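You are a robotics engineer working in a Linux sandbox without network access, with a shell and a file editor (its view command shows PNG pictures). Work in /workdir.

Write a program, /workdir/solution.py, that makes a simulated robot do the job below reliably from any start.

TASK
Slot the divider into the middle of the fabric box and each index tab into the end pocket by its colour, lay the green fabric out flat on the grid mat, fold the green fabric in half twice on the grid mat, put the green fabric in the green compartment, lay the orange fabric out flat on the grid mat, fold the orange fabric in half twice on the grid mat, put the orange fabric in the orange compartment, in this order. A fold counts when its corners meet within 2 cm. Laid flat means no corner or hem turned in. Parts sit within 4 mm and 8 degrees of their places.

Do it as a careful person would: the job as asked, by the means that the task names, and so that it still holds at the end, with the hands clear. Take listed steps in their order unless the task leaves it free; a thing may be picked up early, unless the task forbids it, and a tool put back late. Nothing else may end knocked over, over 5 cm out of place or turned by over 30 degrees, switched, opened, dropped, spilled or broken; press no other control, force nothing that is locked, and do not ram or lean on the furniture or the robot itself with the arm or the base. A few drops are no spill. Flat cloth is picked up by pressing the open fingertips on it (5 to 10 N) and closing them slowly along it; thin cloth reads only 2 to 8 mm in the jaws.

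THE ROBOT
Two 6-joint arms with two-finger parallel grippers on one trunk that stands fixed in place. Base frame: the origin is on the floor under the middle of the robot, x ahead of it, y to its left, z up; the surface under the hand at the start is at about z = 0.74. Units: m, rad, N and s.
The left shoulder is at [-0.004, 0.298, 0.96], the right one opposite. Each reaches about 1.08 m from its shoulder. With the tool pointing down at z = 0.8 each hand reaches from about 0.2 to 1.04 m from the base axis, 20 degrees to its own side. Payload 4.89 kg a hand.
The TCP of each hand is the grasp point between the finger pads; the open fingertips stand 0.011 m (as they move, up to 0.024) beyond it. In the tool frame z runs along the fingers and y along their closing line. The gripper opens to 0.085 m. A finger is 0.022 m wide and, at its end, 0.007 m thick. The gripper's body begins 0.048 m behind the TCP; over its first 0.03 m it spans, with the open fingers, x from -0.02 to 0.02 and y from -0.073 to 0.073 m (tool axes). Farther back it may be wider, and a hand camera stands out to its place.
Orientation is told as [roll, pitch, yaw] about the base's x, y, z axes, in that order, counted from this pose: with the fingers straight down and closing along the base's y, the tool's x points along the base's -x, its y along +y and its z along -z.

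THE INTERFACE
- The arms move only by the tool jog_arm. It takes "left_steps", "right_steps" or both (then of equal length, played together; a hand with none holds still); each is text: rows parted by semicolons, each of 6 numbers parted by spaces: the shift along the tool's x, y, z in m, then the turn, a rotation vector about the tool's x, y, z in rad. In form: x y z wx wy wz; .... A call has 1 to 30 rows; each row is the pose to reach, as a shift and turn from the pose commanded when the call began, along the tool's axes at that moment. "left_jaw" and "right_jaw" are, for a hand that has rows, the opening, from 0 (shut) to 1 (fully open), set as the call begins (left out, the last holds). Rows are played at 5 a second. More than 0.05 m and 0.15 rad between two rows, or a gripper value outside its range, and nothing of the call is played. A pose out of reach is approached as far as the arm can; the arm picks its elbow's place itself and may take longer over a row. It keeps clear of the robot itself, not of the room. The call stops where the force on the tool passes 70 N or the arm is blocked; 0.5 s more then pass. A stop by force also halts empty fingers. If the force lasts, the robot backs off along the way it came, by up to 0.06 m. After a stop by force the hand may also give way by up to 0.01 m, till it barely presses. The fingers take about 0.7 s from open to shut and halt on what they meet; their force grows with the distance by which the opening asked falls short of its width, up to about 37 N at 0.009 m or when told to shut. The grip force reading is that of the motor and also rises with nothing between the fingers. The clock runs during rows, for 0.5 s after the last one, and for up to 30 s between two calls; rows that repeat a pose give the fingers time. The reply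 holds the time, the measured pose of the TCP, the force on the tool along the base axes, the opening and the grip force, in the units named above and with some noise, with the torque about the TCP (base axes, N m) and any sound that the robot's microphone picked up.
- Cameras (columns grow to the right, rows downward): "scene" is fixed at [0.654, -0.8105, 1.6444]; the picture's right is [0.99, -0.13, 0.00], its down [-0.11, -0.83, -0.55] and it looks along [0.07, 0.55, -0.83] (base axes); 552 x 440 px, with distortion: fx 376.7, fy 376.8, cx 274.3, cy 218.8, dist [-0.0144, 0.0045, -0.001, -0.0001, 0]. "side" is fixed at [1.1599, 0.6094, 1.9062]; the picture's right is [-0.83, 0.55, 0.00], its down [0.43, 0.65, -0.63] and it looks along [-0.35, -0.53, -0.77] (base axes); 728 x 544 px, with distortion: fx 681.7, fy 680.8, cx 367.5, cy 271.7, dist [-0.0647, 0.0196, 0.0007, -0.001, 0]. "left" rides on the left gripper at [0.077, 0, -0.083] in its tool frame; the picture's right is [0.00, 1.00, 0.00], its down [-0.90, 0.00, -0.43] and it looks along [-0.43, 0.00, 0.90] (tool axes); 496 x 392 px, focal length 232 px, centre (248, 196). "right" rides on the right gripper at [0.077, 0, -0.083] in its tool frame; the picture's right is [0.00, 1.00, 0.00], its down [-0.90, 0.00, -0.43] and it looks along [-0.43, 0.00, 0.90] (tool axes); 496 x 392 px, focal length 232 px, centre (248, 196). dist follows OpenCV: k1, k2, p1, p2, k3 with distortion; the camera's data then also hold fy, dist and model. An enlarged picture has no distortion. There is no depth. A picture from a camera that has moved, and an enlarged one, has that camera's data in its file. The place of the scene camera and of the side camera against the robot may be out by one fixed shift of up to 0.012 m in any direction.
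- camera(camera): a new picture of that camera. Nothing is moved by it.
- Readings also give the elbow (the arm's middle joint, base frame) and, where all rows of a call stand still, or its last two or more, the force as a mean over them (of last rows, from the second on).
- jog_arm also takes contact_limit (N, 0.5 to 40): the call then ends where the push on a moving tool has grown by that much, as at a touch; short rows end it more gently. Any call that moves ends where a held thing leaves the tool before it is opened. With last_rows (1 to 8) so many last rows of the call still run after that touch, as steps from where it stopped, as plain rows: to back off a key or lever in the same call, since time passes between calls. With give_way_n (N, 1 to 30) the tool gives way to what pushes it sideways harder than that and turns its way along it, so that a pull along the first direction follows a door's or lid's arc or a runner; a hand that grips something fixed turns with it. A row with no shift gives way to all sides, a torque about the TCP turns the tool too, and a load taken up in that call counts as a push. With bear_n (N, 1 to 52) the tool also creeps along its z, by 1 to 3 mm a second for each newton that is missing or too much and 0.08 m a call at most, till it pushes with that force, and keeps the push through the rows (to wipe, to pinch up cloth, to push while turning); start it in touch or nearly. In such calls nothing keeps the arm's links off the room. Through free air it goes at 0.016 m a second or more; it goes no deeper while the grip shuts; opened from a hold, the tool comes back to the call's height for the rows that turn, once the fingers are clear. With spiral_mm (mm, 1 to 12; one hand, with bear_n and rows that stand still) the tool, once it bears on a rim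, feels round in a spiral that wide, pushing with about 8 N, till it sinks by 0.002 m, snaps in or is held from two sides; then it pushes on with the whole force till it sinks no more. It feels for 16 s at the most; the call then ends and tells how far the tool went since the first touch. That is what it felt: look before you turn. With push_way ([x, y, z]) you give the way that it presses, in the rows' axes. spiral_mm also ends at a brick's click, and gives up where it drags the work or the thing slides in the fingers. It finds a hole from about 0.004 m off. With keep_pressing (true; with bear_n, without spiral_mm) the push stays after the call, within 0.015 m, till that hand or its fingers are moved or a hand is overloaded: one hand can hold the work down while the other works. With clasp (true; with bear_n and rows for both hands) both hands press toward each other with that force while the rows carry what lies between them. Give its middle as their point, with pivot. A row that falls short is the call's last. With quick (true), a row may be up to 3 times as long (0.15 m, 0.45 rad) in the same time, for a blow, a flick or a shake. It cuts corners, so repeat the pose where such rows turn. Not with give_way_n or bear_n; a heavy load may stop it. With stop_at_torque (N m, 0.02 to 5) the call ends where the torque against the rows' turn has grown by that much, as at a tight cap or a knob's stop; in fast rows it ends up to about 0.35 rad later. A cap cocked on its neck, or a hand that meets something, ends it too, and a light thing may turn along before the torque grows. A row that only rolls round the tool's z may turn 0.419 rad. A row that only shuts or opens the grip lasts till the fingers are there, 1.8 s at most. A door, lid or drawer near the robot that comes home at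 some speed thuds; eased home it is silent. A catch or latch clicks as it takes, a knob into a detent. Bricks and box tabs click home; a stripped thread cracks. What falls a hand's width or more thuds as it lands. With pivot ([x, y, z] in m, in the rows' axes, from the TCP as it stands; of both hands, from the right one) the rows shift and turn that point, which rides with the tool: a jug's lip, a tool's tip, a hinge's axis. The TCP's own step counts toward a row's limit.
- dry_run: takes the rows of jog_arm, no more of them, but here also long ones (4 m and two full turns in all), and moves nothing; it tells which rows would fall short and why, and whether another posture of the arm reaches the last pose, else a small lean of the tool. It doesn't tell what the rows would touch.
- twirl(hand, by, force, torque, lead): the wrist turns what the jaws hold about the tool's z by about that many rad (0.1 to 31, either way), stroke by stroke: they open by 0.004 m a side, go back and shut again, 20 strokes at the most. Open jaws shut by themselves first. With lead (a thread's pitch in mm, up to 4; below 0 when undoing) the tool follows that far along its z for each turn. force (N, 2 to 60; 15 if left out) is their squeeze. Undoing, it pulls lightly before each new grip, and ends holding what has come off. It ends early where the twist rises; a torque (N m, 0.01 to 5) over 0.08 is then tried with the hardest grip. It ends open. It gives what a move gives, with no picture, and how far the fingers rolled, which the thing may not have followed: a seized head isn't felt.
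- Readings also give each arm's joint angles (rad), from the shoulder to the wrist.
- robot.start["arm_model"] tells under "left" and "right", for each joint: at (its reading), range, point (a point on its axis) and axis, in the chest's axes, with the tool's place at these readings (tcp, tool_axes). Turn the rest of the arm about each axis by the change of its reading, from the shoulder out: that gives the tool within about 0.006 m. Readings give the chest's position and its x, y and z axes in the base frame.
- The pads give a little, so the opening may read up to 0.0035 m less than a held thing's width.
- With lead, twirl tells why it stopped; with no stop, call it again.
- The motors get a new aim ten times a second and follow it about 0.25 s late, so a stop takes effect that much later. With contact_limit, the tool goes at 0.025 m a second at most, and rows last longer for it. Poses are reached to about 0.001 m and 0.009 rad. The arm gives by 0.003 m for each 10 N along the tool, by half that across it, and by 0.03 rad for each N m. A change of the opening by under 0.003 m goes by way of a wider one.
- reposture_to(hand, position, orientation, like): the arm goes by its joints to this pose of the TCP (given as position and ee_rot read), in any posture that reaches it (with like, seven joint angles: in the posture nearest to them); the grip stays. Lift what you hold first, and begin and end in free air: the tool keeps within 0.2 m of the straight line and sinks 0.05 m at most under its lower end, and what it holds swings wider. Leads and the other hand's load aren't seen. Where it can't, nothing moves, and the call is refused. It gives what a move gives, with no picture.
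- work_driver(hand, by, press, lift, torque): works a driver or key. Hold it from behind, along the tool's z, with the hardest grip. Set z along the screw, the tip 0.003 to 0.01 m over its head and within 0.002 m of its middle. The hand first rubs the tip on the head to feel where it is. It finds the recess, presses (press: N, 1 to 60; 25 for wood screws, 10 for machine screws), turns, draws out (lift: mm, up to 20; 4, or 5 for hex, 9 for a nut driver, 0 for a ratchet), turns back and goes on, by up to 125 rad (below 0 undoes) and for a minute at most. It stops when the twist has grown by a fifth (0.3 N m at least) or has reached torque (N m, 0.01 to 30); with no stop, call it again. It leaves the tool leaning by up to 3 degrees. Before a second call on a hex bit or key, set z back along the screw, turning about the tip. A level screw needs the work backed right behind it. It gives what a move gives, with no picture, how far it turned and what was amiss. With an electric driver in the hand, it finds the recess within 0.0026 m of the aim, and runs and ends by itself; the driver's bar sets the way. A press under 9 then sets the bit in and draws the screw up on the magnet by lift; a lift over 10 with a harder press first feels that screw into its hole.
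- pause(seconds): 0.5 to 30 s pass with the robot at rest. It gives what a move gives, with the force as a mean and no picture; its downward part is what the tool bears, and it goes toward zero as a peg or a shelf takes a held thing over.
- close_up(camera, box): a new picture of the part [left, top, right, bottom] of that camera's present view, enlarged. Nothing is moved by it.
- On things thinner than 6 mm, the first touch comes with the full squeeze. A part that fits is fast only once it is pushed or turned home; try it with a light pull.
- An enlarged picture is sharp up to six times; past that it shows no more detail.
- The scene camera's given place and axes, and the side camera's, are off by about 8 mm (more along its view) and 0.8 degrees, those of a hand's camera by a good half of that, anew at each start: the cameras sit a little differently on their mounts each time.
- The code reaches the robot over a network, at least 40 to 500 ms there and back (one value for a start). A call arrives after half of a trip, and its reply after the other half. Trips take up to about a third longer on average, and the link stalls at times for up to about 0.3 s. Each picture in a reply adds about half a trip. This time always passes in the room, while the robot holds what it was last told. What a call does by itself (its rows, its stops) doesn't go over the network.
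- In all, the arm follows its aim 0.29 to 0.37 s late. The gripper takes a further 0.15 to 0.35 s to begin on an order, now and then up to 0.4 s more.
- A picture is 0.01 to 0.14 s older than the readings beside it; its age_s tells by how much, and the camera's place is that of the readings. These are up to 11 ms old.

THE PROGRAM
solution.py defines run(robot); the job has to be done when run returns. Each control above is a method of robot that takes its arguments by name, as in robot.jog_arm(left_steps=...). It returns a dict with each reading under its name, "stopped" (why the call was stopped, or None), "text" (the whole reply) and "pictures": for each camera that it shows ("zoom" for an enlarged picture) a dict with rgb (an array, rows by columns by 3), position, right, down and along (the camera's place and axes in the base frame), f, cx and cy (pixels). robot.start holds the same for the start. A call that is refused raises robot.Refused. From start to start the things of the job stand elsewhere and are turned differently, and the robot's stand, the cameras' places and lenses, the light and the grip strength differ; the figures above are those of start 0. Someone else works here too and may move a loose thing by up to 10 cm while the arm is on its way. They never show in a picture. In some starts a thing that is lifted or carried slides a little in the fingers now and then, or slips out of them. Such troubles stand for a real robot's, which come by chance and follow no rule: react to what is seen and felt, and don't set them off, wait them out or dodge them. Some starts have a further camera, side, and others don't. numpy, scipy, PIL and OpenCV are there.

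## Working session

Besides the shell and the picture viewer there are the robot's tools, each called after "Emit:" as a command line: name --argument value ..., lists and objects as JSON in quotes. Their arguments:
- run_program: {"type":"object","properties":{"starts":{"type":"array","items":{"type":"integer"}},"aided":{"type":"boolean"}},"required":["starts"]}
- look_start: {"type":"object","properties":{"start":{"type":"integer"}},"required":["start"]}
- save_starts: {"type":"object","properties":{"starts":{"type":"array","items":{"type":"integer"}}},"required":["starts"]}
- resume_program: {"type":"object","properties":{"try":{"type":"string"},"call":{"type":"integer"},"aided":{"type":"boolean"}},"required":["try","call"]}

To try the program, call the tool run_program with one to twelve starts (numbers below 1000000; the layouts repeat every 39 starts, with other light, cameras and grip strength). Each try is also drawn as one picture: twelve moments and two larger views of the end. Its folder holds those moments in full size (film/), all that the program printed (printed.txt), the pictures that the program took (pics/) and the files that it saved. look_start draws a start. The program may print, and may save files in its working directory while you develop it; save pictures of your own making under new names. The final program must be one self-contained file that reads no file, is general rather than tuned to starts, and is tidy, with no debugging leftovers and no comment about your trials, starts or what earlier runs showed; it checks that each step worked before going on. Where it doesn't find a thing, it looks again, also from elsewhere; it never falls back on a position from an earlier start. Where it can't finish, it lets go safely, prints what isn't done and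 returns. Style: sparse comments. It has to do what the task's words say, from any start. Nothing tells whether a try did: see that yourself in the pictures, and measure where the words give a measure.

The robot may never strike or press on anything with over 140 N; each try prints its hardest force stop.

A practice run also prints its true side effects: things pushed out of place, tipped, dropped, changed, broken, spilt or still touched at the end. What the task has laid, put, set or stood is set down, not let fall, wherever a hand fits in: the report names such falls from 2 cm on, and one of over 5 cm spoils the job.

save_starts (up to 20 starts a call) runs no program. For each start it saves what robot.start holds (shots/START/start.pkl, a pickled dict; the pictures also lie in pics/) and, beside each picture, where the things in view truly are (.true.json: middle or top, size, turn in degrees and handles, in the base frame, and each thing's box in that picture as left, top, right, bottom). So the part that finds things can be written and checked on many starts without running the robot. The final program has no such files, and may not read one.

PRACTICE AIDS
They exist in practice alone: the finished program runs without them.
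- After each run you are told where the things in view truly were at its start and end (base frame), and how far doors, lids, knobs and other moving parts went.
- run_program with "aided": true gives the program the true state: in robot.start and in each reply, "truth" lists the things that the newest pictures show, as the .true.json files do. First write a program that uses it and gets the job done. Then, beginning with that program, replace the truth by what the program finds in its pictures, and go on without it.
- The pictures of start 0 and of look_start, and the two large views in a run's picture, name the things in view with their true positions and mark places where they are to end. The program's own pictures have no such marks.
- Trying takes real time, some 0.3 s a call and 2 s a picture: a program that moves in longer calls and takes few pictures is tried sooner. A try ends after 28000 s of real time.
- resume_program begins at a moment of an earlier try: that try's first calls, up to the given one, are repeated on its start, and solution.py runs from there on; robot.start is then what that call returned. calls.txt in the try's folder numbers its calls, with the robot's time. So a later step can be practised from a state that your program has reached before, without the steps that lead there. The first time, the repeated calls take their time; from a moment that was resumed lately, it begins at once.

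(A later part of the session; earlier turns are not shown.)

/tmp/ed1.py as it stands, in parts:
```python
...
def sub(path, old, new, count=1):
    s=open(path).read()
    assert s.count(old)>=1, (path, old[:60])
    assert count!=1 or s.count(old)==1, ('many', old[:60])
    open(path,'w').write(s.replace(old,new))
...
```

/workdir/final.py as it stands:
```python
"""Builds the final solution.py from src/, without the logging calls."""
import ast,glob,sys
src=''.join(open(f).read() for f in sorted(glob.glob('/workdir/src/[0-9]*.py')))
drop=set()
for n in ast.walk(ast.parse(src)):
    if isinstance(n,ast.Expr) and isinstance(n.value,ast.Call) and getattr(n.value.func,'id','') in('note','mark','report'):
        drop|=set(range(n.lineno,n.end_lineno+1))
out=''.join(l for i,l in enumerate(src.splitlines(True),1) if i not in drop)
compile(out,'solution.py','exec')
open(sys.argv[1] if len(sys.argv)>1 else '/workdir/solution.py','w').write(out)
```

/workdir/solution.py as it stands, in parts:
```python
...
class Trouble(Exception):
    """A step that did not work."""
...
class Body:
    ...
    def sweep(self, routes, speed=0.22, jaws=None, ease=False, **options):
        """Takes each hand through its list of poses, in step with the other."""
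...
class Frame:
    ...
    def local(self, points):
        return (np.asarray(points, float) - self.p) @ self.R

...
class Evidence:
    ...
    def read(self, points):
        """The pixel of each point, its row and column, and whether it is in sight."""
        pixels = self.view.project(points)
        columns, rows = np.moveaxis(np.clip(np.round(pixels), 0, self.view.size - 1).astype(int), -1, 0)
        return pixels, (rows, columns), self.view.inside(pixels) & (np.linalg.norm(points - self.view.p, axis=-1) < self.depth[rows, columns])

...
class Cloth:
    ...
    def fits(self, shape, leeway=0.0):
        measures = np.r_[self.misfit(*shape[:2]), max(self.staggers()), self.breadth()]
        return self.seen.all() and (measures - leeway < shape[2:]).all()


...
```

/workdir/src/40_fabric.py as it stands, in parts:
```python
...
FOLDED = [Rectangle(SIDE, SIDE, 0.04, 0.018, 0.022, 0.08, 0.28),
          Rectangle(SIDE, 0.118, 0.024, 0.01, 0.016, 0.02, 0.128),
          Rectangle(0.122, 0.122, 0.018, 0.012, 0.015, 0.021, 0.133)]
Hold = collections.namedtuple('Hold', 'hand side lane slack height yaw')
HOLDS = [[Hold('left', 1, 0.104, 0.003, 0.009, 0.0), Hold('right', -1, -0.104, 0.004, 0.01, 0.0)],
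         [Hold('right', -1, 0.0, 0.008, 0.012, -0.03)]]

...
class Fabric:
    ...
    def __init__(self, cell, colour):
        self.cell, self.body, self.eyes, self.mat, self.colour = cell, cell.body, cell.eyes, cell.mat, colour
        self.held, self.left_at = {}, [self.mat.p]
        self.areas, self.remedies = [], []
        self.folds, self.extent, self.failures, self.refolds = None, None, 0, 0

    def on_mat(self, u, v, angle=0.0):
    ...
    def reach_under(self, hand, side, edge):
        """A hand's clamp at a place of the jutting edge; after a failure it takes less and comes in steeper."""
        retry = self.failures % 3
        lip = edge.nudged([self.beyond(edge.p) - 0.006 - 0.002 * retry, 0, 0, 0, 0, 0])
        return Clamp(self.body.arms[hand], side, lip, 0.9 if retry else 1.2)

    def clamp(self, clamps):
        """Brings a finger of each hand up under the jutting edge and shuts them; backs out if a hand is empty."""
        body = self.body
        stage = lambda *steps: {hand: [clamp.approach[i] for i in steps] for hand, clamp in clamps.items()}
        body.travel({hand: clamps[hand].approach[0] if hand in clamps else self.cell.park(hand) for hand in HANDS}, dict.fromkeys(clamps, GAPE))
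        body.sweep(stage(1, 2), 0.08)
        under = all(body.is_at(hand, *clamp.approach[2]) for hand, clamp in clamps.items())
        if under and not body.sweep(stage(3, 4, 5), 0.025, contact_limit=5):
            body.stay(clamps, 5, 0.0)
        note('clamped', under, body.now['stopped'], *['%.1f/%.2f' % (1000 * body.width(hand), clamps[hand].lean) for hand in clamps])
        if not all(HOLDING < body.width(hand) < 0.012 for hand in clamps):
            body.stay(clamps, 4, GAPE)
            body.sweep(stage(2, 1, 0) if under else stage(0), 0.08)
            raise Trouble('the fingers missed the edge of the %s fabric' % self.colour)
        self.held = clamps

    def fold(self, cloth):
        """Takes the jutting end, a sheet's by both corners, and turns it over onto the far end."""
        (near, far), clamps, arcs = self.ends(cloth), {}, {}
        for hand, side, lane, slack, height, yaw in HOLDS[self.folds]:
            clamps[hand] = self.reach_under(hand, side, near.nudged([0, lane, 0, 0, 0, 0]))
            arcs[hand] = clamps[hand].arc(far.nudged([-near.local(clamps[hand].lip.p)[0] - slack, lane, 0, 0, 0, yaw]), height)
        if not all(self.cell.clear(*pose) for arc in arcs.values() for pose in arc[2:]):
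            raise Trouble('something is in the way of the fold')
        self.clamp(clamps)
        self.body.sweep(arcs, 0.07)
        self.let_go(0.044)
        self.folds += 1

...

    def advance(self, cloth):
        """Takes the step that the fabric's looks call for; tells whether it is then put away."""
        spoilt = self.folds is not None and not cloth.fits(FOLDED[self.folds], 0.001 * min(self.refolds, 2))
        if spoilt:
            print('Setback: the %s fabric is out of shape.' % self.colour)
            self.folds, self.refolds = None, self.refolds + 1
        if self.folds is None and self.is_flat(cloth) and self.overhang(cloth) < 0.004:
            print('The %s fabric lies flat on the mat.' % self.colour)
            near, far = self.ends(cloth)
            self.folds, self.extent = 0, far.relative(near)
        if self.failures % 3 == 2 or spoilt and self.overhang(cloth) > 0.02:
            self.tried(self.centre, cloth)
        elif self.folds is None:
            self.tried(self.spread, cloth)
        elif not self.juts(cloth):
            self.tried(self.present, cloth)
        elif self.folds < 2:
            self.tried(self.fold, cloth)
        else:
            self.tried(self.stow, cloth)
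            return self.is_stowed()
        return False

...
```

View /workdir/view/a.png

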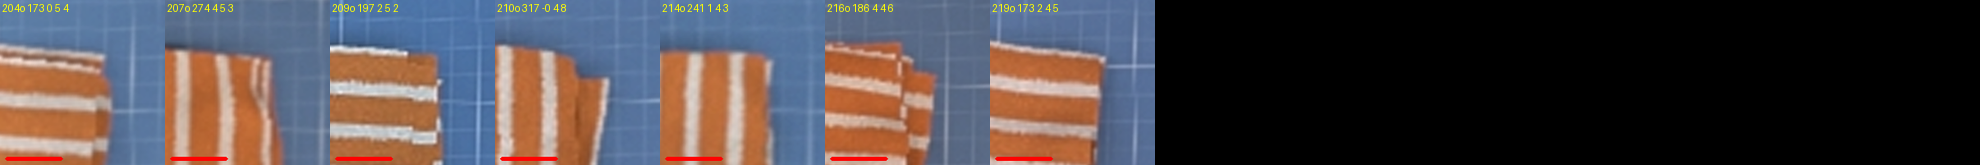

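```bash
cd /workdir; for f in runs/02[5-9]_*/notes.txt runs/03[0-4]_*/notes.txt; do grep -B1 STOWED $f | tr '\n' ' ' | sed -E 's/\[[^]]*#[0-9]+\]//g; s/clamped True None//g; s/None None//g' | sed "s|^|$(dirname $f | cut -c6-) |"; echo; done | grep STOW | cut -c1-200
```

```text
025_start112  closed 2.0  STOWED green [174. 117. 124. 123. 115.] (array([-0., -5.,  6.]), array([-3., -3.,  9.]), 0.773) [126. 135.] 0.84 True 
025_start114  closed 2.8  STOWED green [172. 113. 138. 122. 115.] (array([-0.,  1.,  5.]), array([-7.,  2.,  5.]), 0.772) [134. 139.] 0.85 False 
025_start116  closed 2.5  STOWED green [171. 121. 118. 121. 118.] (array([-0.,  7.,  6.]), array([ 0.,  8., 10.]), 0.764) [123. 133.] 0.90 True 
025_start117  closed 2.4  STOWED green [167. 116. 127. 114. 111.] (array([ 3., -5.,  7.]), array([ 1., -5., 11.]), 0.774) [119. 130.] 0.92 True 
025_start118  closed 2.1  STOWED green [173. 122. 115. 122. 119.] (array([-3., -1.,  6.]), array([ 4.,  4., 10.]), 0.768) [133. 133.] 0.88 True 
025_start119  closed 4.0  STOWED green [171. 110. 109. 138. 116.] (array([ 1., -1.,  6.]), array([-1.,  4.,  7.]), 0.768) [125. 133.] 0.87 True 
025_start122  closed 2.6  STOWED green [170. 108. 138. 118. 105.] (array([-0.,  1.,  8.]), array([-9.,  2.,  6.]), 0.768) [135. 152.] 0.78 False 
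026_start100  closed 2.6  STOWED green [177. 122. 117. 131. 120.] (array([-12.,   0.,   8.]), array([-9., -3.,  9.]), 0.772) [132. 133.] 0.85 True 
026_start102  closed 2.3  STOWED green [168. 117. 125. 109. 117.] (array([5., 1., 6.]), array([ 4., -0.,  8.]), 0.767) [122. 127.] 0.92 True --  closed 2.6  STOWED orange [167. 113. 100. 136. 117.] (a
026_start104  closed 3.4  STOWED green [166. 119. 115. 116. 111.] (array([-17.,   4.,   8.]), array([-18.,   3.,  14.]), 0.773) [122. 123.] 0.87 True --  closed 2.4  STOWED orange [165. 112. 107. 124.
026_start106  closed 2.3  STOWED green [172. 127. 115. 127. 105.] (array([ 4., -2., 10.]), array([ 8., -6., 11.]), 0.787) [134. 134.] 0.82 True 
026_start107  closed 2.6  STOWED green [166. 110. 110. 132. 115.] (array([12.,  3.,  8.]), array([15.,  5., 10.]), 0.771) [121. 128.] 0.87 True 
026_start108  closed 2.4  STOWED green [172. 120. 127. 118. 116.] (array([ 0., -3.,  6.]), array([-2., -2., 14.]), 0.767) [128. 129.] 0.89 True --  closed 2.7  STOWED orange [168. 106. 114. 135. 120.]
026_start109  closed 3.5  STOWED green [170. 121. 124. 116. 119.] (array([1., 5., 4.]), array([-0.,  6., 11.]), 0.771) [127. 128.] 0.92 True 
026_start110  closed 6.4  STOWED green [172. 121. 121. 120. 120.] (array([-7.,  5.,  6.]), array([-8.,  4.,  6.]), 0.769) [123. 125.] 0.92 True --  closed 2.4  STOWED orange [168. 118. 113. 125. 119.]
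026_start111  closed 2.4  STOWED green [174. 134. 137. 102. 118.] (array([ 1., -2.,  7.]), array([-1., -9., 12.]), 0.777) [131. 140.] 0.86 False 
028_start124  OFF left 0.0093 0.010 None  STOWED green [172. 133. 116. 117. 116.] (array([7., 3., 7.]), array([11.,  0.,  9.]), 0.768) [127. 128.] 0.90 True 
028_start127  OFF left 0.0103 0.009 None  STOWED green [171. 116. 115. 131. 118.] (array([0., 6., 5.]), array([-0.,  8.,  7.]), 0.764) [125. 125.] 0.92 True --  OFF left 0.0119 0.013 None  STOWED oran
028_start128  OFF left 0.0112 0.013 None  STOWED green [167. 115. 117. 119. 112.] (array([-5., 10.,  8.]), array([-4.,  7., 16.]), 0.782) [120. 128.] 0.88 True --  OFF left 0.0129 0.014 None  STOWED o
028_start129  OFF left 0.0099 0.011 None  STOWED green [168. 131. 114. 116. 118.] (array([4., 6., 7.]), array([ 4.,  0., 13.]), 0.778) [127. 131.] 0.88 True --  box [0.8048 0.0564 0.7383] -9.0 0.73  S
028_start130  OFF left 0.0102 0.010 None  STOWED green [167. 104. 119. 131. 114.] (array([-1.,  1.,  7.]), array([-2.,  2.,  7.]), 0.783) [126. 127.] 0.87 True --  OFF left 0.0110 0.009 None  STOWED o
028_start131  OFF left 0.0110 0.013 None  STOWED green [171. 111. 121. 127. 119.] (array([-3.,  4.,  8.]), array([-4.,  4.,  9.]), 0.772) [123. 124.] 0.92 True 
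028_start133  OFF left 0.0094 0.009 None  STOWED green [170. 123. 126. 112. 117.] (array([3., 5., 7.]), array([7., 3., 9.]), 0.776) [127. 134.] 0.87 True --  OFF left 0.0115 0.009 None  STOWED orange 
028_start135  OFF left 0.0102 0.009 None  STOWED green [165. 115. 121. 118. 110.] (array([-2.,  6.,  8.]), array([-3.,  2., 19.]), 0.78) [126. 127.] 0.90 True --  OFF left 0.0119 0.011 None  STOWED or
029_start140  w 3.7  STOWED green [174. 123. 117. 126. 123.] (array([ 1., -9.,  4.]), array([-0., -8.,  7.]), 0.761) [123. 125.] 0.96 True --  w 8.1  STOWED orange [172. 124. 123. 118. 115.] (array([2
029_start142  w 3.2  STOWED green [173. 118. 121. 121. 122.] (array([ 2., -6.,  4.]), array([-0., -6.,  6.]), 0.766) [125. 125.] 0.92 True --  box [0.8032 0.0549 0.7388] -8.8 0.78  STOWED orange [182.
029_start143  w 2.3  STOWED green [168. 118. 107. 131. 116.] (array([ 0., -2.,  7.]), array([2., 0., 8.]), 0.772) [122. 127.] 0.91 True 
029_start144  box [0.8046 0.0576 0.7382] -8.4 0.72  STOWED green [167. 132. 107. 130. 106.] (array([-13.,  -2.,   9.]), array([ 0., -5., 10.]), 0.774) [133. 139.] 0.82 False 
029_start145  w 8.2  STOWED green [169. 110. 132. 115. 109.] (array([-6.,  1.,  6.]), array([-8., -2., 11.]), 0.778) [125. 132.] 0.86 True 
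029_start146  w 4.0  STOWED green [171. 122. 118. 119. 120.] (array([ 2., -4.,  2.]), array([ 2., -5.,  4.]), 0.764) [125. 130.] 0.90 True 
029_start147  w 4.2  STOWED green [174. 123. 123. 121. 115.] (array([-1., -4.,  5.]), array([-2., -3.,  6.]), 0.768) [122. 123.] 0.94 True 
029_start148  w 7.6  STOWED green [171. 123. 111. 128. 121.] (array([-3., -7.,  5.]), array([-4., -7.,  7.]), 0.764) [123. 124.] 0.91 True --  w 5.8  STOWED orange [177. 123. 129. 104. 116.] (array([1
029_start149  w 3.9  STOWED green [171. 121. 121. 122. 117.] (array([-2.,  4.,  5.]), array([-3.,  4.,  8.]), 0.762) [124. 125.] 0.95 True --  w 3.0  STOWED orange [171. 121. 106. 124. 118.] (array([ 
029_start150  w 3.1  STOWED green [173. 123. 119. 121. 120.] (array([ 2., -3.,  6.]), array([ 1., -3.,  6.]), 0.769) [121. 124.] 0.93 True 
029_start151  box [0.8067 0.055  0.7385] -9.0 0.86  STOWED green [175. 124. 126. 105. 133.] (array([  37., -245.,    0.]), array([  38., -244.,    2.]), 0.764) [0. 0.] 0.00 False --  w 2.4  STOWED gre
030_start152  nipped 8.5  STOWED green None (array([ -3., -10.,   5.]), array([-6., -9.,  4.]), 0.771) [124. 134.] 0.87 True 
030_start161  nipped 2.9  STOWED green None (array([ -1., -11.,   5.]), array([  3., -11.,   8.]), 0.78) [123. 125.] 0.90 True 
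031_start200  nipped 6.7  STOWED green  [126. 135.] 0.88 True 
031_start201  nipped 2.4  STOWED green  [121. 127.] 0.91 True --  box [0.7819 0.0507 0.7391] -8.0 0.71  STOWED orange  [128. 146.] 0.70 False 
031_start202  nipped 2.3  STOWED green  [122. 128.] 0.90 True --  nipped 3.2  STOWED orange  [107. 133.] 0.82 True 
031_start203  nipped 2.8  STOWED green  [125. 126.] 0.88 True --  box [0.8047 0.0544 0.7386] -9.2 0.67  STOWED orange  [132. 141.] 0.77 False --  box [0.8045 0.0546 0.7384] -9.2 0.68  STOWED orange  [
031_start204  nipped 2.7  STOWED green  [122. 130.] 0.90 True --  nipped 4.1  STOWED orange  [114. 129.] 0.83 True 
031_start205  nipped 8.2  STOWED green  [120. 128.] 0.90 True --  nipped 3.2  STOWED orange  [116. 133.] 0.88 True 
031_start206  nipped 2.3  STOWED green  [123. 124.] 0.91 True --  nipped 3.2  STOWED orange  [113. 126.] 0.83 True 
031_start207  box [0.8032 0.0572 0.7387] -8.5 0.75  STOWED green  [0. 0.] 0.00 False --  nipped 2.6  STOWED green  [121. 126.] 0.91 True --  nipped 2.3  STOWED orange  [114. 126.] 0.87 True 
031_start208  nipped 8.1  STOWED green  [120. 123.] 0.91 True 
031_start209  nipped 2.9  STOWED green  [123. 130.] 0.93 True --  box [0.8058 0.0599 0.7384] -9.4 0.76  STOWED orange  [120. 130.] 0.82 True 
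031_start210  nipped 3.3  STOWED green  [122. 125.] 0.92 True --  nipped 2.5  STOWED orange  [117. 132.] 0.86 True 
031_start211  nipped 2.5  STOWED green  [121. 123.] 0.92 True 
032_start140  watch down 2.9  STOWED green None (array([-5.,  3.,  6.]), array([1., 7., 8.]), 0.772) [119. 124.] 0.91 True 
032_start141  watch down 2.4  STOWED green None (array([ 2., 10.,  5.]), array([1., 2., 9.]), 0.77) [124. 137.] 0.93 True 
032_start142  watch down 2.3  STOWED green None (array([0., 3., 6.]), array([-1.,  4.,  9.]), 0.764) [120. 122.] 0.89 True 
032_start143  watch down 2.8  STOWED green None (array([9., 6., 5.]), array([10.,  9., 10.]), 0.762) [120. 125.] 0.87 True 
032_start144  OFF right 0.0098 0.007 None  STOWED green None (array([-5., -1.,  5.]), array([-7., -0., 11.]), 0.764) [126. 127.] 0.95 True 
032_start145  watch down 2.9  STOWED green None (array([ 8., 13.,  4.]), array([ 8., 11.,  6.]), 0.765) [122. 123.] 0.86 True 
032_start146  watch down 3.0  STOWED green None (array([7., 2., 3.]), array([8., 6., 6.]), 0.765) [118. 123.] 0.89 True 
032_start147  watch down 2.7  STOWED green None (array([-5.,  1.,  5.]), array([-7.,  2., 11.]), 0.763) [125. 126.] 0.95 True 
032_start148  OFF right 0.0084 0.006 None  STOWED green None (array([4., 9., 4.]), array([ 2., 12.,  6.]), 0.767) [116. 119.] 0.90 True 
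032_start149  watch down 2.9  STOWED green None (array([ 9., 12.,  5.]), array([ 6., 10., 10.]), 0.765) [117. 120.] 0.89 True 
032_start150  watch down 2.4  STOWED green None (array([-2., 11.,  5.]), array([-4.,  8., 11.]), 0.767) [124. 127.] 0.93 True 
032_start151  watch down 2.9  STOWED green None (array([ 8., 15.,  4.]), array([ 6., 14.,  8.]), 0.762) [121. 122.] 0.89 True 
034_start204   3.0/1.20  STOWED orange  [115. 127.] 0.91 True 
034_start207   3.0/1.20  STOWED orange  [113. 124.] 0.94 True 
034_start209   6.9/1.20  STOWED orange  [128. 145.] 0.82 True 
034_start210   2.9/1.20  STOWED orange  [115. 125.] 0.94 True 
034_start214   3.3/1.20  STOWED orange  [118. 128.] 0.96 True 
034_start216   2.7/1.20  STOWED orange  [113. 127.] 0.92 True 
034_start219   3.0/1.20  STOWED orange  [ 97. 123.] 0.97 True 
```

```bash
cd /workdir; cp -r src /tmp/src_1840; python - <<'E'
exec(open('/tmp/ed1.py').read())
p='src/40_fabric.py'
sub(p,"""HOLDS = [[Hold('left', 1, 0.104, 0.003, 0.009, 0.0), Hold('right', -1, -0.104, 0.004, 0.01, 0.0)],
         [Hold('right', -1, 0.0, 0.008, 0.012, -0.03)]]""","""HOLDS = [[Hold('left', 1, 0.099, 0.003, 0.009, 0.0), Hold('right', -1, -0.099, 0.0035, 0.01, 0.0)],
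         [Hold('right', -1, 0.0, 0.005, 0.012, -0.02)]]""")
sub(p,"""        self.folds, self.extent, self.failures, self.refolds = None, None, 0, 0
""","""        self.folds, self.extent = None, None
        self.failures, self.misses, self.refolds = 0, 0, 0
""")
sub(p,"""after a failure it takes less and comes in steeper.\"\"\"
        retry = self.failures % 3""","""after a miss it takes less and comes in steeper.\"\"\"
        retry = self.misses % 3""")
sub(p,"""            body.sweep(stage(2, 1, 0) if under else stage(0), 0.08)
            raise Trouble('the fingers missed the edge of the %s fabric' % self.colour)
        self.held = clamps
""","""            body.sweep(stage(2, 1, 0) if under else stage(0), 0.08)
            self.misses += 1
            raise Trouble('the fingers missed the edge of the %s fabric' % self.colour)
        self.held, self.misses = clamps, 0
""")
sub(p,"""        for hand, side, lane, slack, height, yaw in HOLDS[self.folds]:
""","""        depths, lanes, _ = near.local(cloth.edge).T
        hems, inset = lanes[depths < 0.035], 0.032 if self.misses else 0.021
        for hand, side, lane, slack, height, yaw in HOLDS[self.folds]:
            lane = np.clip(lane, hems.min() + inset, hems.max() - inset)
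""")
sub(p,"""    def advance(self, cloth):
        \"\"\"Takes the step that the fabric's looks call for; tells whether it is then put away.\"\"\"
        spoilt = self.folds is not None and not cloth.fits(FOLDED[self.folds], 0.001 * min(self.refolds, 2))
""","""    def is_spoilt(self, cloth):
        \"\"\"Whether the folding has to begin anew; a failed step may have turned a sheet's corner in.\"\"\"
        if self.folds is None:
            return False
        return self.folds == 0 and self.failures > 0 or not cloth.fits(FOLDED[self.folds], 0.001 * min(self.refolds, 2))

    def advance(self, cloth):
        \"\"\"Takes the step that the fabric's looks call for; tells whether it is then put away.\"\"\"
        spoilt = self.is_spoilt(cloth)
""")
E
sed -n '/def is_spoilt/,/def put_away/p' src/40_fabric.py; sh mk.sh; timeout 100 python tools/fakefold.py 1 2 | tail -12; python final.py; python /tmp/unused.py solution.py
```

```text
    def is_spoilt(self, cloth):
        """Whether the folding has to begin anew; a failed step may have turned a sheet's corner in."""
        if self.folds is None:
            return False
        return self.folds == 0 and self.failures > 0 or not cloth.fits(FOLDED[self.folds], 0.001 * min(self.refolds, 2))

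    def advance(self, cloth):
        """Takes the step that the fabric's looks call for; tells whether it is then put away."""
        spoilt = self.is_spoilt(cloth)
        if spoilt:
            print('Setback: the %s fabric is out of shape.' % self.colour)
            self.folds, self.refolds = None, self.refolds + 1
        if self.folds is None and self.is_flat(cloth) and self.overhang(cloth) < 0.004:
            print('The %s fabric lies flat on the mat.' % self.colour)
            near, far = self.ends(cloth)
            self.folds, self.extent = 0, far.relative(near)
        if self.failures % 3 == 2 or spoilt and self.overhang(cloth) > 0.02:
            self.tried(self.centre, cloth)
        elif self.folds is None:
            self.tried(self.spread, cloth)
        elif not self.juts(cloth):
            self.tried(self.present, cloth)
        elif self.folds < 2:
            self.tried(self.fold, cloth)
        else:
            self.tried(self.stow, cloth)
            return self.is_stowed()
        return False

    def put_away(self):
The green fabric lies flat on the mat.
[17 9 #5] cloth 0.0581 [ 6. -5.  1.  2.  2.  2.] FLAT
[28 24 #8] FOLD0 green [  6.  -4.   3.   4. 241.   3.] True
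[32 35 #8] clamped True None 2.0/1.20 2.0/0.96
[47 50 #17] FOLD1 green [  5.   1.   1.   2. 120.   4.] True
[58 69 #20] FOLD1 green [  6.   1.   4.   4. 120.   4.] True
[62 79 #20] clamped True None 2.0/1.20
[74 94 #26] FOLD2 green [  2.   0.   1.   2. 122.   4.] True
[87 115 #30] FOLD2 green [  3.  -1.   3.   6. 122.   3.] True
[92 125 #31] clamped True None 2.0/1.20
[100 148 #32] STOWED green None None [0. 0.] 1.00 True

2543 lines; longest 165
```

Emit:
run_program --starts '[224,225,226,227,228,229,230,231,232,233,234,235]'

```text
start 224: the program ran to its end; ended at 45 s after 22 calls; force stops 0; side effects: none; picture: runs/035_start224/film.png
truly, at the start (base frame, m): divider middle [0.947, -0.285, 0.779], turned -114.0 degrees; green index tab middle [0.886, -0.313, 0.774], turned -114.0 degrees; orange index tab middle [0.927, -0.221, 0.774], turned -114.0 degrees; green fabric middle [0.621, -0.487, 0.755]; grid mat top [0.725, -0.226, 0.74], turned -99.0 degrees; green compartment top [0.719, 0.069, 0.746], turned -99.0 degrees; orange fabric middle [0.807, -0.548, 0.756]; orange compartment top [0.891, 0.042, 0.746], turned -99.0 degrees; fabric box middle [0.805, 0.055, 0.765], turned -99.0 degrees; doll bodice middle [0.655, 0.319, 0.758], turned -119.0 degrees; hat bobble middle [0.576, 0.332, 0.749], turned -99.0 degrees; doll hat middle [0.743, 0.3, 0.748], turned -99.0 degrees; striped doll stocking middle [0.677, 0.397, 0.758], turned -99.0 degrees
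truly, at the end (base frame, m): divider middle [0.947, -0.285, 0.779], turned -114.0 degrees; green index tab middle [0.886, -0.313, 0.774], turned -114.0 degrees; orange index tab middle [0.927, -0.221, 0.774], turned -114.0 degrees; green fabric middle [0.621, -0.487, 0.755]; grid mat top [0.725, -0.226, 0.74], turned -99.0 degrees; green compartment top [0.719, 0.069, 0.746], turned -99.0 degrees; orange fabric middle [0.807, -0.548, 0.756]; orange compartment top [0.891, 0.042, 0.746], turned -99.0 degrees; hat bobble middle [0.576, 0.332, 0.749], turned -99.0 degrees; doll bodice middle [0.655, 0.319, 0.758], turned -119.0 degrees; doll hat middle [0.743, 0.3, 0.748], turned -99.0 degrees; fabric box middle [0.805, 0.055, 0.765], turned -99.0 degrees; doll shoe middle [0.596, 0.419, 0.747], turned -129.0 degrees; striped doll stocking middle [0.677, 0.397, 0.758], turned -99.0 degrees
Stopped: list indices must be integers or slices, not str. Not done: slot in the divider; slot in the green index tab; slot in the orange index tab; spread, fold and stow the green fabric; spread, fold and stow the orange fabric.

start 225: the program ran to its end; ended at 42 s after 22 calls; force stops 0; side effects: none; picture: runs/035_start225/film.png
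truly, at the start (base frame, m): divider middle [0.947, -0.305, 0.779], turned -93.0 degrees; green index tab middle [0.901, -0.353, 0.774], turned -93.0 degrees; orange index tab middle [0.905, -0.253, 0.774], turned -93.0 degrees; green fabric middle [0.62, -0.487, 0.755]; grid mat top [0.725, -0.226, 0.74], turned -99.0 degrees; green compartment top [0.719, 0.069, 0.746], turned -99.0 degrees; orange fabric middle [0.807, -0.548, 0.756]; orange compartment top [0.891, 0.042, 0.746], turned -99.0 degrees; fabric box middle [0.805, 0.055, 0.765], turned -99.0 degrees
truly, at the end (base frame, m): divider middle [0.947, -0.305, 0.779], turned -93.0 degrees; green index tab middle [0.901, -0.353, 0.774], turned -93.0 degrees; orange index tab middle [0.905, -0.253, 0.774], turned -93.0 degrees; green fabric middle [0.62, -0.487, 0.755]; grid mat top [0.725, -0.226, 0.74], turned -99.0 degrees; green compartment top [0.719, 0.069, 0.746], turned -99.0 degrees; orange fabric middle [0.807, -0.548, 0.756]; orange compartment top [0.891, 0.042, 0.746], turned -99.0 degrees; hat bobble middle [0.576, 0.332, 0.749], turned -99.0 degrees; doll bodice middle [0.655, 0.319, 0.758], turned -119.0 degrees; doll hat middle [0.743, 0.3, 0.748], turned -99.0 degrees; fabric box middle [0.805, 0.055, 0.765], turned -99.0 degrees; doll shoe middle [0.596, 0.419, 0.747], turned -129.0 degrees; striped doll stocking middle [0.677, 0.397, 0.758], turned -99.0 degrees
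Stopped: list indices must be integers or slices, not str. Not done: slot in the divider; slot in the green index tab; slot in the orange index tab; spread, fold and stow the green fabric; spread, fold and stow the orange fabric.

start 226: the program ran to its end; ended at 39 s after 22 calls; force stops 0; side effects: none; picture: runs/035_start226/film.png
truly, at the start (base frame, m): divider middle [1.007, -0.194, 0.779], turned -138.0 degrees; green index tab middle [0.94, -0.195, 0.774], turned -138.0 degrees; orange index tab middle [1.014, -0.127, 0.774], turned -138.0 degrees; green fabric middle [0.62, -0.487, 0.755]; grid mat top [0.725, -0.226, 0.74], turned -99.0 degrees; green compartment top [0.719, 0.069, 0.746], turned -99.0 degrees; orange fabric middle [0.807, -0.548, 0.756]; orange compartment top [0.891, 0.042, 0.746], turned -99.0 degrees; fabric box middle [0.805, 0.055, 0.765], turned -99.0 degrees; doll bodice middle [0.655, 0.319, 0.758], turned -119.0 degrees; doll hat middle [0.743, 0.3, 0.748], turned -99.0 degrees; hat bobble middle [0.576, 0.332, 0.749], turned -99.0 degrees; striped doll stocking middle [0.677, 0.397, 0.758], turned -99.0 degrees; doll flounce middle [0.761, 0.383, 0.747], turned -99.0 degrees
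truly, at the end (base frame, m): divider middle [1.007, -0.194, 0.779], turned -138.0 degrees; green index tab middle [0.94, -0.195, 0.774], turned -138.0 degrees; orange index tab middle [1.014, -0.127, 0.774], turned -138.0 degrees; green fabric middle [0.62, -0.487, 0.755]; grid mat top [0.725, -0.226, 0.74], turned -99.0 degrees; green compartment top [0.719, 0.069, 0.746], turned -99.0 degrees; orange fabric middle [0.807, -0.548, 0.756]; orange compartment top [0.891, 0.042, 0.746], turned -99.0 degrees; hat bobble middle [0.576, 0.332, 0.749], turned -99.0 degrees; doll bodice middle [0.655, 0.319, 0.758], turned -119.0 degrees; doll hat middle [0.743, 0.3, 0.748], turned -99.0 degrees; fabric box middle [0.805, 0.055, 0.765], turned -99.0 degrees; doll shoe middle [0.596, 0.419, 0.747], turned -129.0 degrees; striped doll stocking middle [0.677, 0.397, 0.758], turned -99.0 degrees
Stopped: list indices must be integers or slices, not str. Not done: slot in the divider; slot in the green index tab; slot in the orange index tab; spread, fold and stow the green fabric; spread, fold and stow the orange fabric.

start 227: the program ran to its end; ended at 39 s after 22 calls; force stops 0; side effects: none; picture: runs/035_start227/film.png
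truly, at the start (base frame, m): divider middle [0.953, -0.295, 0.779], turned -118.0 degrees; green index tab middle [0.891, -0.319, 0.774], turned -118.0 degrees; orange index tab middle [0.938, -0.23, 0.774], turned -118.0 degrees; green fabric middle [0.621, -0.487, 0.755]; grid mat top [0.725, -0.226, 0.74], turned -99.0 degrees; green compartment top [0.719, 0.069, 0.746], turned -99.0 degrees; orange fabric middle [0.807, -0.548, 0.756]; orange compartment top [0.891, 0.042, 0.746], turned -99.0 degrees; fabric box middle [0.805, 0.055, 0.765], turned -99.0 degrees; doll bodice middle [0.655, 0.319, 0.758], turned -119.0 degrees; doll hat middle [0.743, 0.3, 0.748], turned -99.0 degrees; hat bobble middle [0.576, 0.332, 0.749], turned -99.0 degrees; striped doll stocking middle [0.677, 0.397, 0.758], turned -99.0 degrees; doll flounce middle [0.761, 0.383, 0.747], turned -99.0 degrees; doll shoe middle [0.596, 0.419, 0.747], turned -129.0 degrees
truly, at the end (base frame, m): divider middle [0.953, -0.295, 0.779], turned -118.0 degrees; green index tab middle [0.891, -0.319, 0.774], turned -118.0 degrees; orange index tab middle [0.938, -0.23, 0.774], turned -118.0 degrees; green fabric middle [0.621, -0.487, 0.755]; grid mat top [0.725, -0.226, 0.74], turned -99.0 degrees; green compartment top [0.719, 0.069, 0.746], turned -99.0 degrees; orange fabric middle [0.807, -0.548, 0.756]; orange compartment top [0.891, 0.042, 0.746], turned -99.0 degrees; hat bobble middle [0.576, 0.332, 0.749], turned -99.0 degrees; doll bodice middle [0.655, 0.319, 0.758], turned -119.0 degrees; doll hat middle [0.743, 0.3, 0.748], turned -99.0 degrees; fabric box middle [0.805, 0.055, 0.765], turned -99.0 degrees; doll shoe middle [0.596, 0.419, 0.747], turned -129.0 degrees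; striped doll stocking middle [0.677, 0.397, 0.758], turned -99.0 degrees
Stopped: list indices must be integers or slices, not str. Not done: slot in the divider; slot in the green index tab; slot in the orange index tab; spread, fold and stow the green fabric; spread, fold and stow the orange fabric.

start 228: the program ran to its end; ended at 49 s after 22 calls; force stops 0; side effects: none; picture: runs/035_start228/film.png
truly, at the start (base frame, m): divider middle [0.966, -0.216, 0.779], turned -91.0 degrees; green index tab middle [0.921, -0.265, 0.774], turned -91.0 degrees; orange index tab middle [0.923, -0.165, 0.774], turned -91.0 degrees; green fabric middle [0.62, -0.487, 0.755]; grid mat top [0.725, -0.226, 0.74], turned -99.0 degrees; green compartment top [0.719, 0.069, 0.746], turned -99.0 degrees; orange fabric middle [0.807, -0.548, 0.756]; orange compartment top [0.891, 0.042, 0.746], turned -99.0 degrees; fabric box middle [0.805, 0.055, 0.765], turned -99.0 degrees; yellow doll t-shirt middle [0.694, -0.856, 0.761]
truly, at the end (base frame, m): divider middle [0.966, -0.216, 0.779], turned -91.0 degrees; green index tab middle [0.921, -0.265, 0.774], turned -91.0 degrees; orange index tab middle [0.923, -0.165, 0.774], turned -91.0 degrees; green fabric middle [0.62, -0.487, 0.755]; grid mat top [0.725, -0.226, 0.74], turned -99.0 degrees; green compartment top [0.719, 0.069, 0.746], turned -99.0 degrees; orange fabric middle [0.807, -0.548, 0.756]; orange compartment top [0.891, 0.042, 0.746], turned -99.0 degrees; hat bobble middle [0.576, 0.332, 0.749], turned -99.0 degrees; doll bodice middle [0.655, 0.319, 0.758], turned -119.0 degrees; doll hat middle [0.743, 0.3, 0.748], turned -99.0 degrees; fabric box middle [0.805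, 0.055, 0.765], turned -99.0 degrees; doll shoe middle [0.596, 0.419, 0.747], turned -129.0 degrees; striped doll stocking middle [0.677, 0.397, 0.758], turned -99.0 degrees
Stopped: list indices must be integers or slices, not str. Not done: slot in the divider; slot in the green index tab; slot in the orange index tab; spread, fold and stow the green fabric; spread, fold and stow the orange fabric.

start 229: the program ran to its end; ended at 41 s after 22 calls; force stops 0; side effects: none; picture: runs/035_start229/film.png
truly, at the start (base frame, m): divider middle [0.947, -0.293, 0.779], turned -91.0 degrees; green index tab middle [0.902, -0.343, 0.774], turned -91.0 degrees; orange index tab middle [0.903, -0.243, 0.774], turned -91.0 degrees; green fabric middle [0.621, -0.487, 0.755]; grid mat top [0.725, -0.226, 0.74], turned -99.0 degrees; green compartment top [0.719, 0.069, 0.746], turned -99.0 degrees; orange fabric middle [0.807, -0.548, 0.756]; orange compartment top [0.891, 0.042, 0.746], turned -99.0 degrees; fabric box middle [0.805, 0.055, 0.765], turned -99.0 degrees; doll bodice middle [0.655, 0.319, 0.758], turned -119.0 degrees; doll hat middle [0.743, 0.3, 0.748], turned -99.0 degrees; hat bobble middle [0.576, 0.332, 0.749], turned -99.0 degrees; striped doll stocking middle [0.677, 0.397, 0.758], turned -99.0 degrees; doll flounce middle [0.761, 0.383, 0.747], turned -99.0 degrees; doll shoe middle [0.596, 0.419, 0.747], turned -129.0 degrees
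truly, at the end (base frame, m): divider middle [0.947, -0.293, 0.779], turned -91.0 degrees; green index tab middle [0.902, -0.343, 0.774], turned -91.0 degrees; orange index tab middle [0.903, -0.243, 0.774], turned -91.0 degrees; green fabric middle [0.621, -0.487, 0.755]; grid mat top [0.725, -0.226, 0.74], turned -99.0 degrees; green compartment top [0.719, 0.069, 0.746], turned -99.0 degrees; orange fabric middle [0.807, -0.548, 0.756]; orange compartment top [0.891, 0.042, 0.746], turned -99.0 degrees; hat bobble middle [0.576, 0.332, 0.749], turned -99.0 degrees; doll bodice middle [0.655, 0.319, 0.758], turned -119.0 degrees; doll hat middle [0.743, 0.3, 0.748], turned -99.0 degrees; fabric box middle [0.805, 0.055, 0.765], turned -99.0 degrees; doll shoe middle [0.596, 0.419, 0.747], turned -129.0 degrees; striped doll stocking middle [0.677, 0.397, 0.758], turned -99.0 degrees
Stopped: list indices must be integers or slices, not str. Not done: slot in the divider; slot in the green index tab; slot in the orange index tab; spread, fold and stow the green fabric; spread, fold and stow the orange fabric.

start 230: the program ran to its end; ended at 46 s after 22 calls; force stops 0; side effects: none; picture: runs/035_start230/film.png
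truly, at the start (base frame, m): divider middle [0.97, -0.282, 0.779], turned -115.0 degrees; green index tab middle [0.909, -0.309, 0.774], turned -115.0 degrees; orange index tab middle [0.951, -0.218, 0.774], turned -115.0 degrees; green fabric middle [0.621, -0.487, 0.755]; grid mat top [0.725, -0.226, 0.74], turned -99.0 degrees; green compartment top [0.719, 0.069, 0.746], turned -99.0 degrees; orange fabric middle [0.807, -0.548, 0.756]; orange compartment top [0.891, 0.042, 0.746], turned -99.0 degrees; fabric box middle [0.805, 0.055, 0.765], turned -99.0 degrees; doll bodice middle [0.655, 0.319, 0.758], turned -119.0 degrees; hat bobble middle [0.576, 0.332, 0.749], turned -99.0 degrees
truly, at the end (base frame, m): divider middle [0.97, -0.282, 0.779], turned -115.0 degrees; green index tab middle [0.909, -0.309, 0.774], turned -115.0 degrees; orange index tab middle [0.951, -0.218, 0.774], turned -115.0 degrees; green fabric middle [0.621, -0.487, 0.755]; grid mat top [0.725, -0.226, 0.74], turned -99.0 degrees; green compartment top [0.719, 0.069, 0.746], turned -99.0 degrees; orange fabric middle [0.807, -0.548, 0.756]; orange compartment top [0.891, 0.042, 0.746], turned -99.0 degrees; hat bobble middle [0.576, 0.332, 0.749], turned -99.0 degrees; doll bodice middle [0.655, 0.319, 0.758], turned -119.0 degrees; doll hat middle [0.743, 0.3, 0.748], turned -99.0 degrees; fabric box middle [0.805, 0.055, 0.765], turned -99.0 degrees; doll shoe middle [0.596, 0.419, 0.747], turned -129.0 degrees; striped doll stocking middle [0.677, 0.397, 0.758], turned -99.0 degrees
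Stopped: list indices must be integers or slices, not str. Not done: slot in the divider; slot in the green index tab; slot in the orange index tab; spread, fold and stow the green fabric; spread, fold and stow the orange fabric.

start 231: the program ran to its end; ended at 39 s after 22 calls; force stops 0; side effects: none; picture: runs/035_start231/film.png
truly, at the start (base frame, m): divider middle [0.965, -0.259, 0.779], turned -91.0 degrees; green index tab middle [0.921, -0.308, 0.774], turned -91.0 degrees; orange index tab middle [0.922, -0.208, 0.774], turned -91.0 degrees; green fabric middle [0.621, -0.487, 0.755]; grid mat top [0.725, -0.226, 0.74], turned -99.0 degrees; green compartment top [0.719, 0.069, 0.746], turned -99.0 degrees; orange fabric middle [0.807, -0.548, 0.756]; orange compartment top [0.891, 0.042, 0.746], turned -99.0 degrees; fabric box middle [0.805, 0.055, 0.765], turned -99.0 degrees; doll bodice middle [0.655, 0.319, 0.758], turned -119.0 degrees; doll hat middle [0.743, 0.3, 0.748], turned -99.0 degrees; hat bobble middle [0.576, 0.332, 0.749], turned -99.0 degrees; yellow doll t-shirt middle [0.694, -0.855, 0.761]; striped doll stocking middle [0.677, 0.397, 0.758], turned -99.0 degrees; doll flounce middle [0.761, 0.383, 0.747], turned -99.0 degrees; doll shoe middle [0.596, 0.419, 0.747], turned -129.0 degrees
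truly, at the end (base frame, m): divider middle [0.965, -0.259, 0.779], turned -91.0 degrees; green index tab middle [0.921, -0.308, 0.774], turned -91.0 degrees; orange index tab middle [0.922, -0.208, 0.774], turned -91.0 degrees; green fabric middle [0.621, -0.487, 0.755]; grid mat top [0.725, -0.226, 0.74], turned -99.0 degrees; green compartment top [0.719, 0.069, 0.746], turned -99.0 degrees; orange fabric middle [0.807, -0.548, 0.756]; orange compartment top [0.891, 0.042, 0.746], turned -99.0 degrees; hat bobble middle [0.576, 0.332, 0.749], turned -99.0 degrees; doll bodice middle [0.655, 0.319, 0.758], turned -119.0 degrees; doll hat middle [0.743, 0.3, 0.748], turned -99.0 degrees; fabric box middle [0.805, 0.055, 0.765], turned -99.0 degrees; doll shoe middle [0.596, 0.419, 0.747], turned -129.0 degrees; striped doll stocking middle [0.677, 0.397, 0.758], turned -99.0 degrees
Stopped: list indices must be integers or slices, not str. Not done: slot in the divider; slot in the green index tab; slot in the orange index tab; spread, fold and stow the green fabric; spread, fold and stow the orange fabric.

start 232: the program ran to its end; ended at 48 s after 22 calls; force stops 0; side effects: none; picture: runs/035_start232/film.png
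truly, at the start (base frame, m): divider middle [0.989, -0.174, 0.779], turned -109.0 degrees; green index tab middle [0.931, -0.207, 0.774], turned -109.0 degrees; orange index tab middle [0.963, -0.112, 0.774], turned -109.0 degrees; green fabric middle [0.621, -0.487, 0.755]; grid mat top [0.725, -0.226, 0.74], turned -99.0 degrees; green compartment top [0.719, 0.069, 0.746], turned -99.0 degrees; orange fabric middle [0.807, -0.548, 0.756]; orange compartment top [0.891, 0.042, 0.746], turned -99.0 degrees; fabric box middle [0.805, 0.055, 0.765], turned -99.0 degrees; doll bodice middle [0.655, 0.319, 0.758], turned -119.0 degrees; doll hat middle [0.743, 0.3, 0.748], turned -99.0 degrees; hat bobble middle [0.576, 0.332, 0.749], turned -99.0 degrees; striped doll stocking middle [0.677, 0.397, 0.758], turned -99.0 degrees; doll flounce middle [0.761, 0.383, 0.747], turned -99.0 degrees; doll shoe middle [0.596, 0.419, 0.747], turned -129.0 degrees
truly, at the end (base frame, m): divider middle [0.989, -0.174, 0.779], turned -109.0 degrees; green index tab middle [0.931, -0.207, 0.774], turned -109.0 degrees; orange index tab middle [0.963, -0.112, 0.774], turned -109.0 degrees; green fabric middle [0.621, -0.487, 0.755]; grid mat top [0.725, -0.226, 0.74], turned -99.0 degrees; green compartment top [0.719, 0.069, 0.746], turned -99.0 degrees; orange fabric middle [0.807, -0.548, 0.756]; orange compartment top [0.891, 0.042, 0.746], turned -99.0 degrees; hat bobble middle [0.576, 0.332, 0.749], turned -99.0 degrees; doll bodice middle [0.655, 0.319, 0.758], turned -119.0 degrees; doll hat middle [0.743, 0.3, 0.748], turned -99.0 degrees; fabric box middle [0.805, 0.055, 0.765], turned -99.0 degrees; doll shoe middle [0.596, 0.419, 0.747], turned -129.0 degrees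; striped doll stocking middle [0.677, 0.397, 0.758], turned -99.0 degrees
Stopped: list indices must be integers or slices, not str. Not done: slot in the divider; slot in the green index tab; slot in the orange index tab; spread, fold and stow the green fabric; spread, fold and stow the orange fabric.

start 233: the program ran to its end; ended at 39 s after 22 calls; force stops 0; side effects: none; picture: runs/035_start233/film.png
truly, at the start (base frame, m): divider middle [0.974, -0.199, 0.779], turned -128.0 degrees; green index tab middle [0.909, -0.211, 0.774], turned -128.0 degrees; orange index tab middle [0.97, -0.132, 0.774], turned -128.0 degrees; green fabric middle [0.621, -0.487, 0.755]; grid mat top [0.725, -0.226, 0.74], turned -99.0 degrees; green compartment top [0.719, 0.069, 0.746], turned -99.0 degrees; orange fabric middle [0.807, -0.548, 0.756]; orange compartment top [0.891, 0.042, 0.746], turned -99.0 degrees; fabric box middle [0.805, 0.055, 0.765], turned -99.0 degrees; doll bodice middle [0.655, 0.319, 0.758], turned -119.0 degrees; doll hat middle [0.743, 0.3, 0.748], turned -99.0 degrees; hat bobble middle [0.576, 0.332, 0.749], turned -99.0 degrees; striped doll stocking middle [0.677, 0.397, 0.758], turned -99.0 degrees; doll flounce middle [0.761, 0.383, 0.747], turned -99.0 degrees; doll shoe middle [0.596, 0.419, 0.747], turned -129.0 degrees
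truly, at the end (base frame, m): divider middle [0.974, -0.199, 0.779], turned -128.0 degrees; green index tab middle [0.909, -0.211, 0.774], turned -128.0 degrees; orange index tab middle [0.97, -0.132, 0.774], turned -128.0 degrees; green fabric middle [0.621, -0.487, 0.755]; grid mat top [0.725, -0.226, 0.74], turned -99.0 degrees; green compartment top [0.719, 0.069, 0.746], turned -99.0 degrees; orange fabric middle [0.807, -0.548, 0.756]; orange compartment top [0.891, 0.042, 0.746], turned -99.0 degrees; hat bobble middle [0.576, 0.332, 0.749], turned -99.0 degrees; doll bodice middle [0.655, 0.319, 0.758], turned -119.0 degrees; fabric box middle [0.805, 0.055, 0.765], turned -99.0 degrees; doll hat middle [0.743, 0.3, 0.748], turned -99.0 degrees; doll shoe middle [0.596, 0.419, 0.747], turned -129.0 degrees; striped doll stocking middle [0.677, 0.397, 0.758], turned -99.0 degrees
Stopped: list indices must be integers or slices, not str. Not done: slot in the divider; slot in the green index tab; slot in the orange index tab; spread, fold and stow the green fabric; spread, fold and stow the orange fabric.

start 234: the program ran to its end; ended at 40 s after 22 calls; force stops 0; side effects: none; picture: runs/035_start234/film.png
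truly, at the start (base frame, m): divider middle [0.939, -0.333, 0.779], turned -118.0 degrees; green index tab middle [0.877, -0.357, 0.774], turned -118.0 degrees; orange index tab middle [0.924, -0.269, 0.774], turned -118.0 degrees; green fabric middle [0.621, -0.487, 0.755]; grid mat top [0.725, -0.226, 0.74], turned -99.0 degrees; green compartment top [0.719, 0.069, 0.746], turned -99.0 degrees; orange fabric middle [0.807, -0.548, 0.756]; orange compartment top [0.891, 0.042, 0.746], turned -99.0 degrees; fabric box middle [0.805, 0.055, 0.765], turned -99.0 degrees; doll bodice middle [0.655, 0.319, 0.758], turned -119.0 degrees; hat bobble middle [0.576, 0.332, 0.749], turned -99.0 degrees; doll hat middle [0.743, 0.3, 0.748], turned -99.0 degrees
truly, at the end (base frame, m): divider middle [0.939, -0.333, 0.779], turned -118.0 degrees; green index tab middle [0.877, -0.357, 0.774], turned -118.0 degrees; orange index tab middle [0.924, -0.269, 0.774], turned -118.0 degrees; green fabric middle [0.621, -0.487, 0.755]; grid mat top [0.725, -0.226, 0.74], turned -99.0 degrees; green compartment top [0.719, 0.069, 0.746], turned -99.0 degrees; orange fabric middle [0.807, -0.548, 0.756]; orange compartment top [0.891, 0.042, 0.746], turned -99.0 degrees; hat bobble middle [0.576, 0.332, 0.749], turned -99.0 degrees; doll bodice middle [0.655, 0.319, 0.758], turned -119.0 degrees; doll hat middle [0.743, 0.3, 0.748], turned -99.0 degrees; fabric box middle [0.805, 0.055, 0.765], turned -99.0 degrees; doll shoe middle [0.596, 0.419, 0.747], turned -129.0 degrees; striped doll stocking middle [0.677, 0.397, 0.758], turned -99.0 degrees
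Stopped: list indices must be integers or slices, not str. Not done: slot in the divider; slot in the green index tab; slot in the orange index tab; spread, fold and stow the green fabric; spread, fold and stow the orange fabric.

start 235: the program ran to its end; ended at 43 s after 22 calls; force stops 0; side effects: none; picture: runs/035_start235/film.png
truly, at the start (base frame, m): divider middle [0.97, -0.267, 0.779], turned -123.0 degrees; green index tab middle [0.906, -0.285, 0.774], turned -123.0 degrees; orange index tab middle [0.96, -0.201, 0.774], turned -123.0 degrees; green fabric middle [0.621, -0.487, 0.755]; grid mat top [0.725, -0.226, 0.74], turned -99.0 degrees; green compartment top [0.719, 0.069, 0.746], turned -99.0 degrees; orange fabric middle [0.807, -0.548, 0.756]; orange compartment top [0.891, 0.042, 0.746], turned -99.0 degrees; fabric box middle [0.805, 0.055, 0.765], turned -99.0 degrees; doll bodice middle [0.655, 0.319, 0.758], turned -119.0 degrees; hat bobble middle [0.576, 0.332, 0.749], turned -99.0 degrees
truly, at the end (base frame, m): divider middle [0.97, -0.267, 0.779], turned -123.0 degrees; green index tab middle [0.906, -0.285, 0.774], turned -123.0 degrees; orange index tab middle [0.96, -0.201, 0.774], turned -123.0 degrees; green fabric middle [0.621, -0.487, 0.755]; grid mat top [0.725, -0.226, 0.74], turned -99.0 degrees; green compartment top [0.719, 0.069, 0.746], turned -99.0 degrees; orange fabric middle [0.807, -0.548, 0.756]; orange compartment top [0.891, 0.042, 0.746], turned -99.0 degrees; hat bobble middle [0.576, 0.332, 0.749], turned -99.0 degrees; doll bodice middle [0.655, 0.319, 0.758], turned -119.0 degrees; doll hat middle [0.743, 0.3, 0.748], turned -99.0 degrees; fabric box middle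 [0.805, 0.055, 0.765], turned -99.0 degrees; doll shoe middle [0.596, 0.419, 0.747], turned -129.0 degrees; striped doll stocking middle [0.677, 0.397, 0.758], turned -99.0 degrees
Stopped: list indices must be integers or slices, not str. Not done: slot in the divider; slot in the green index tab; slot in the orange index tab; spread, fold and stow the green fabric; spread, fold and stow the orange fabric.
```

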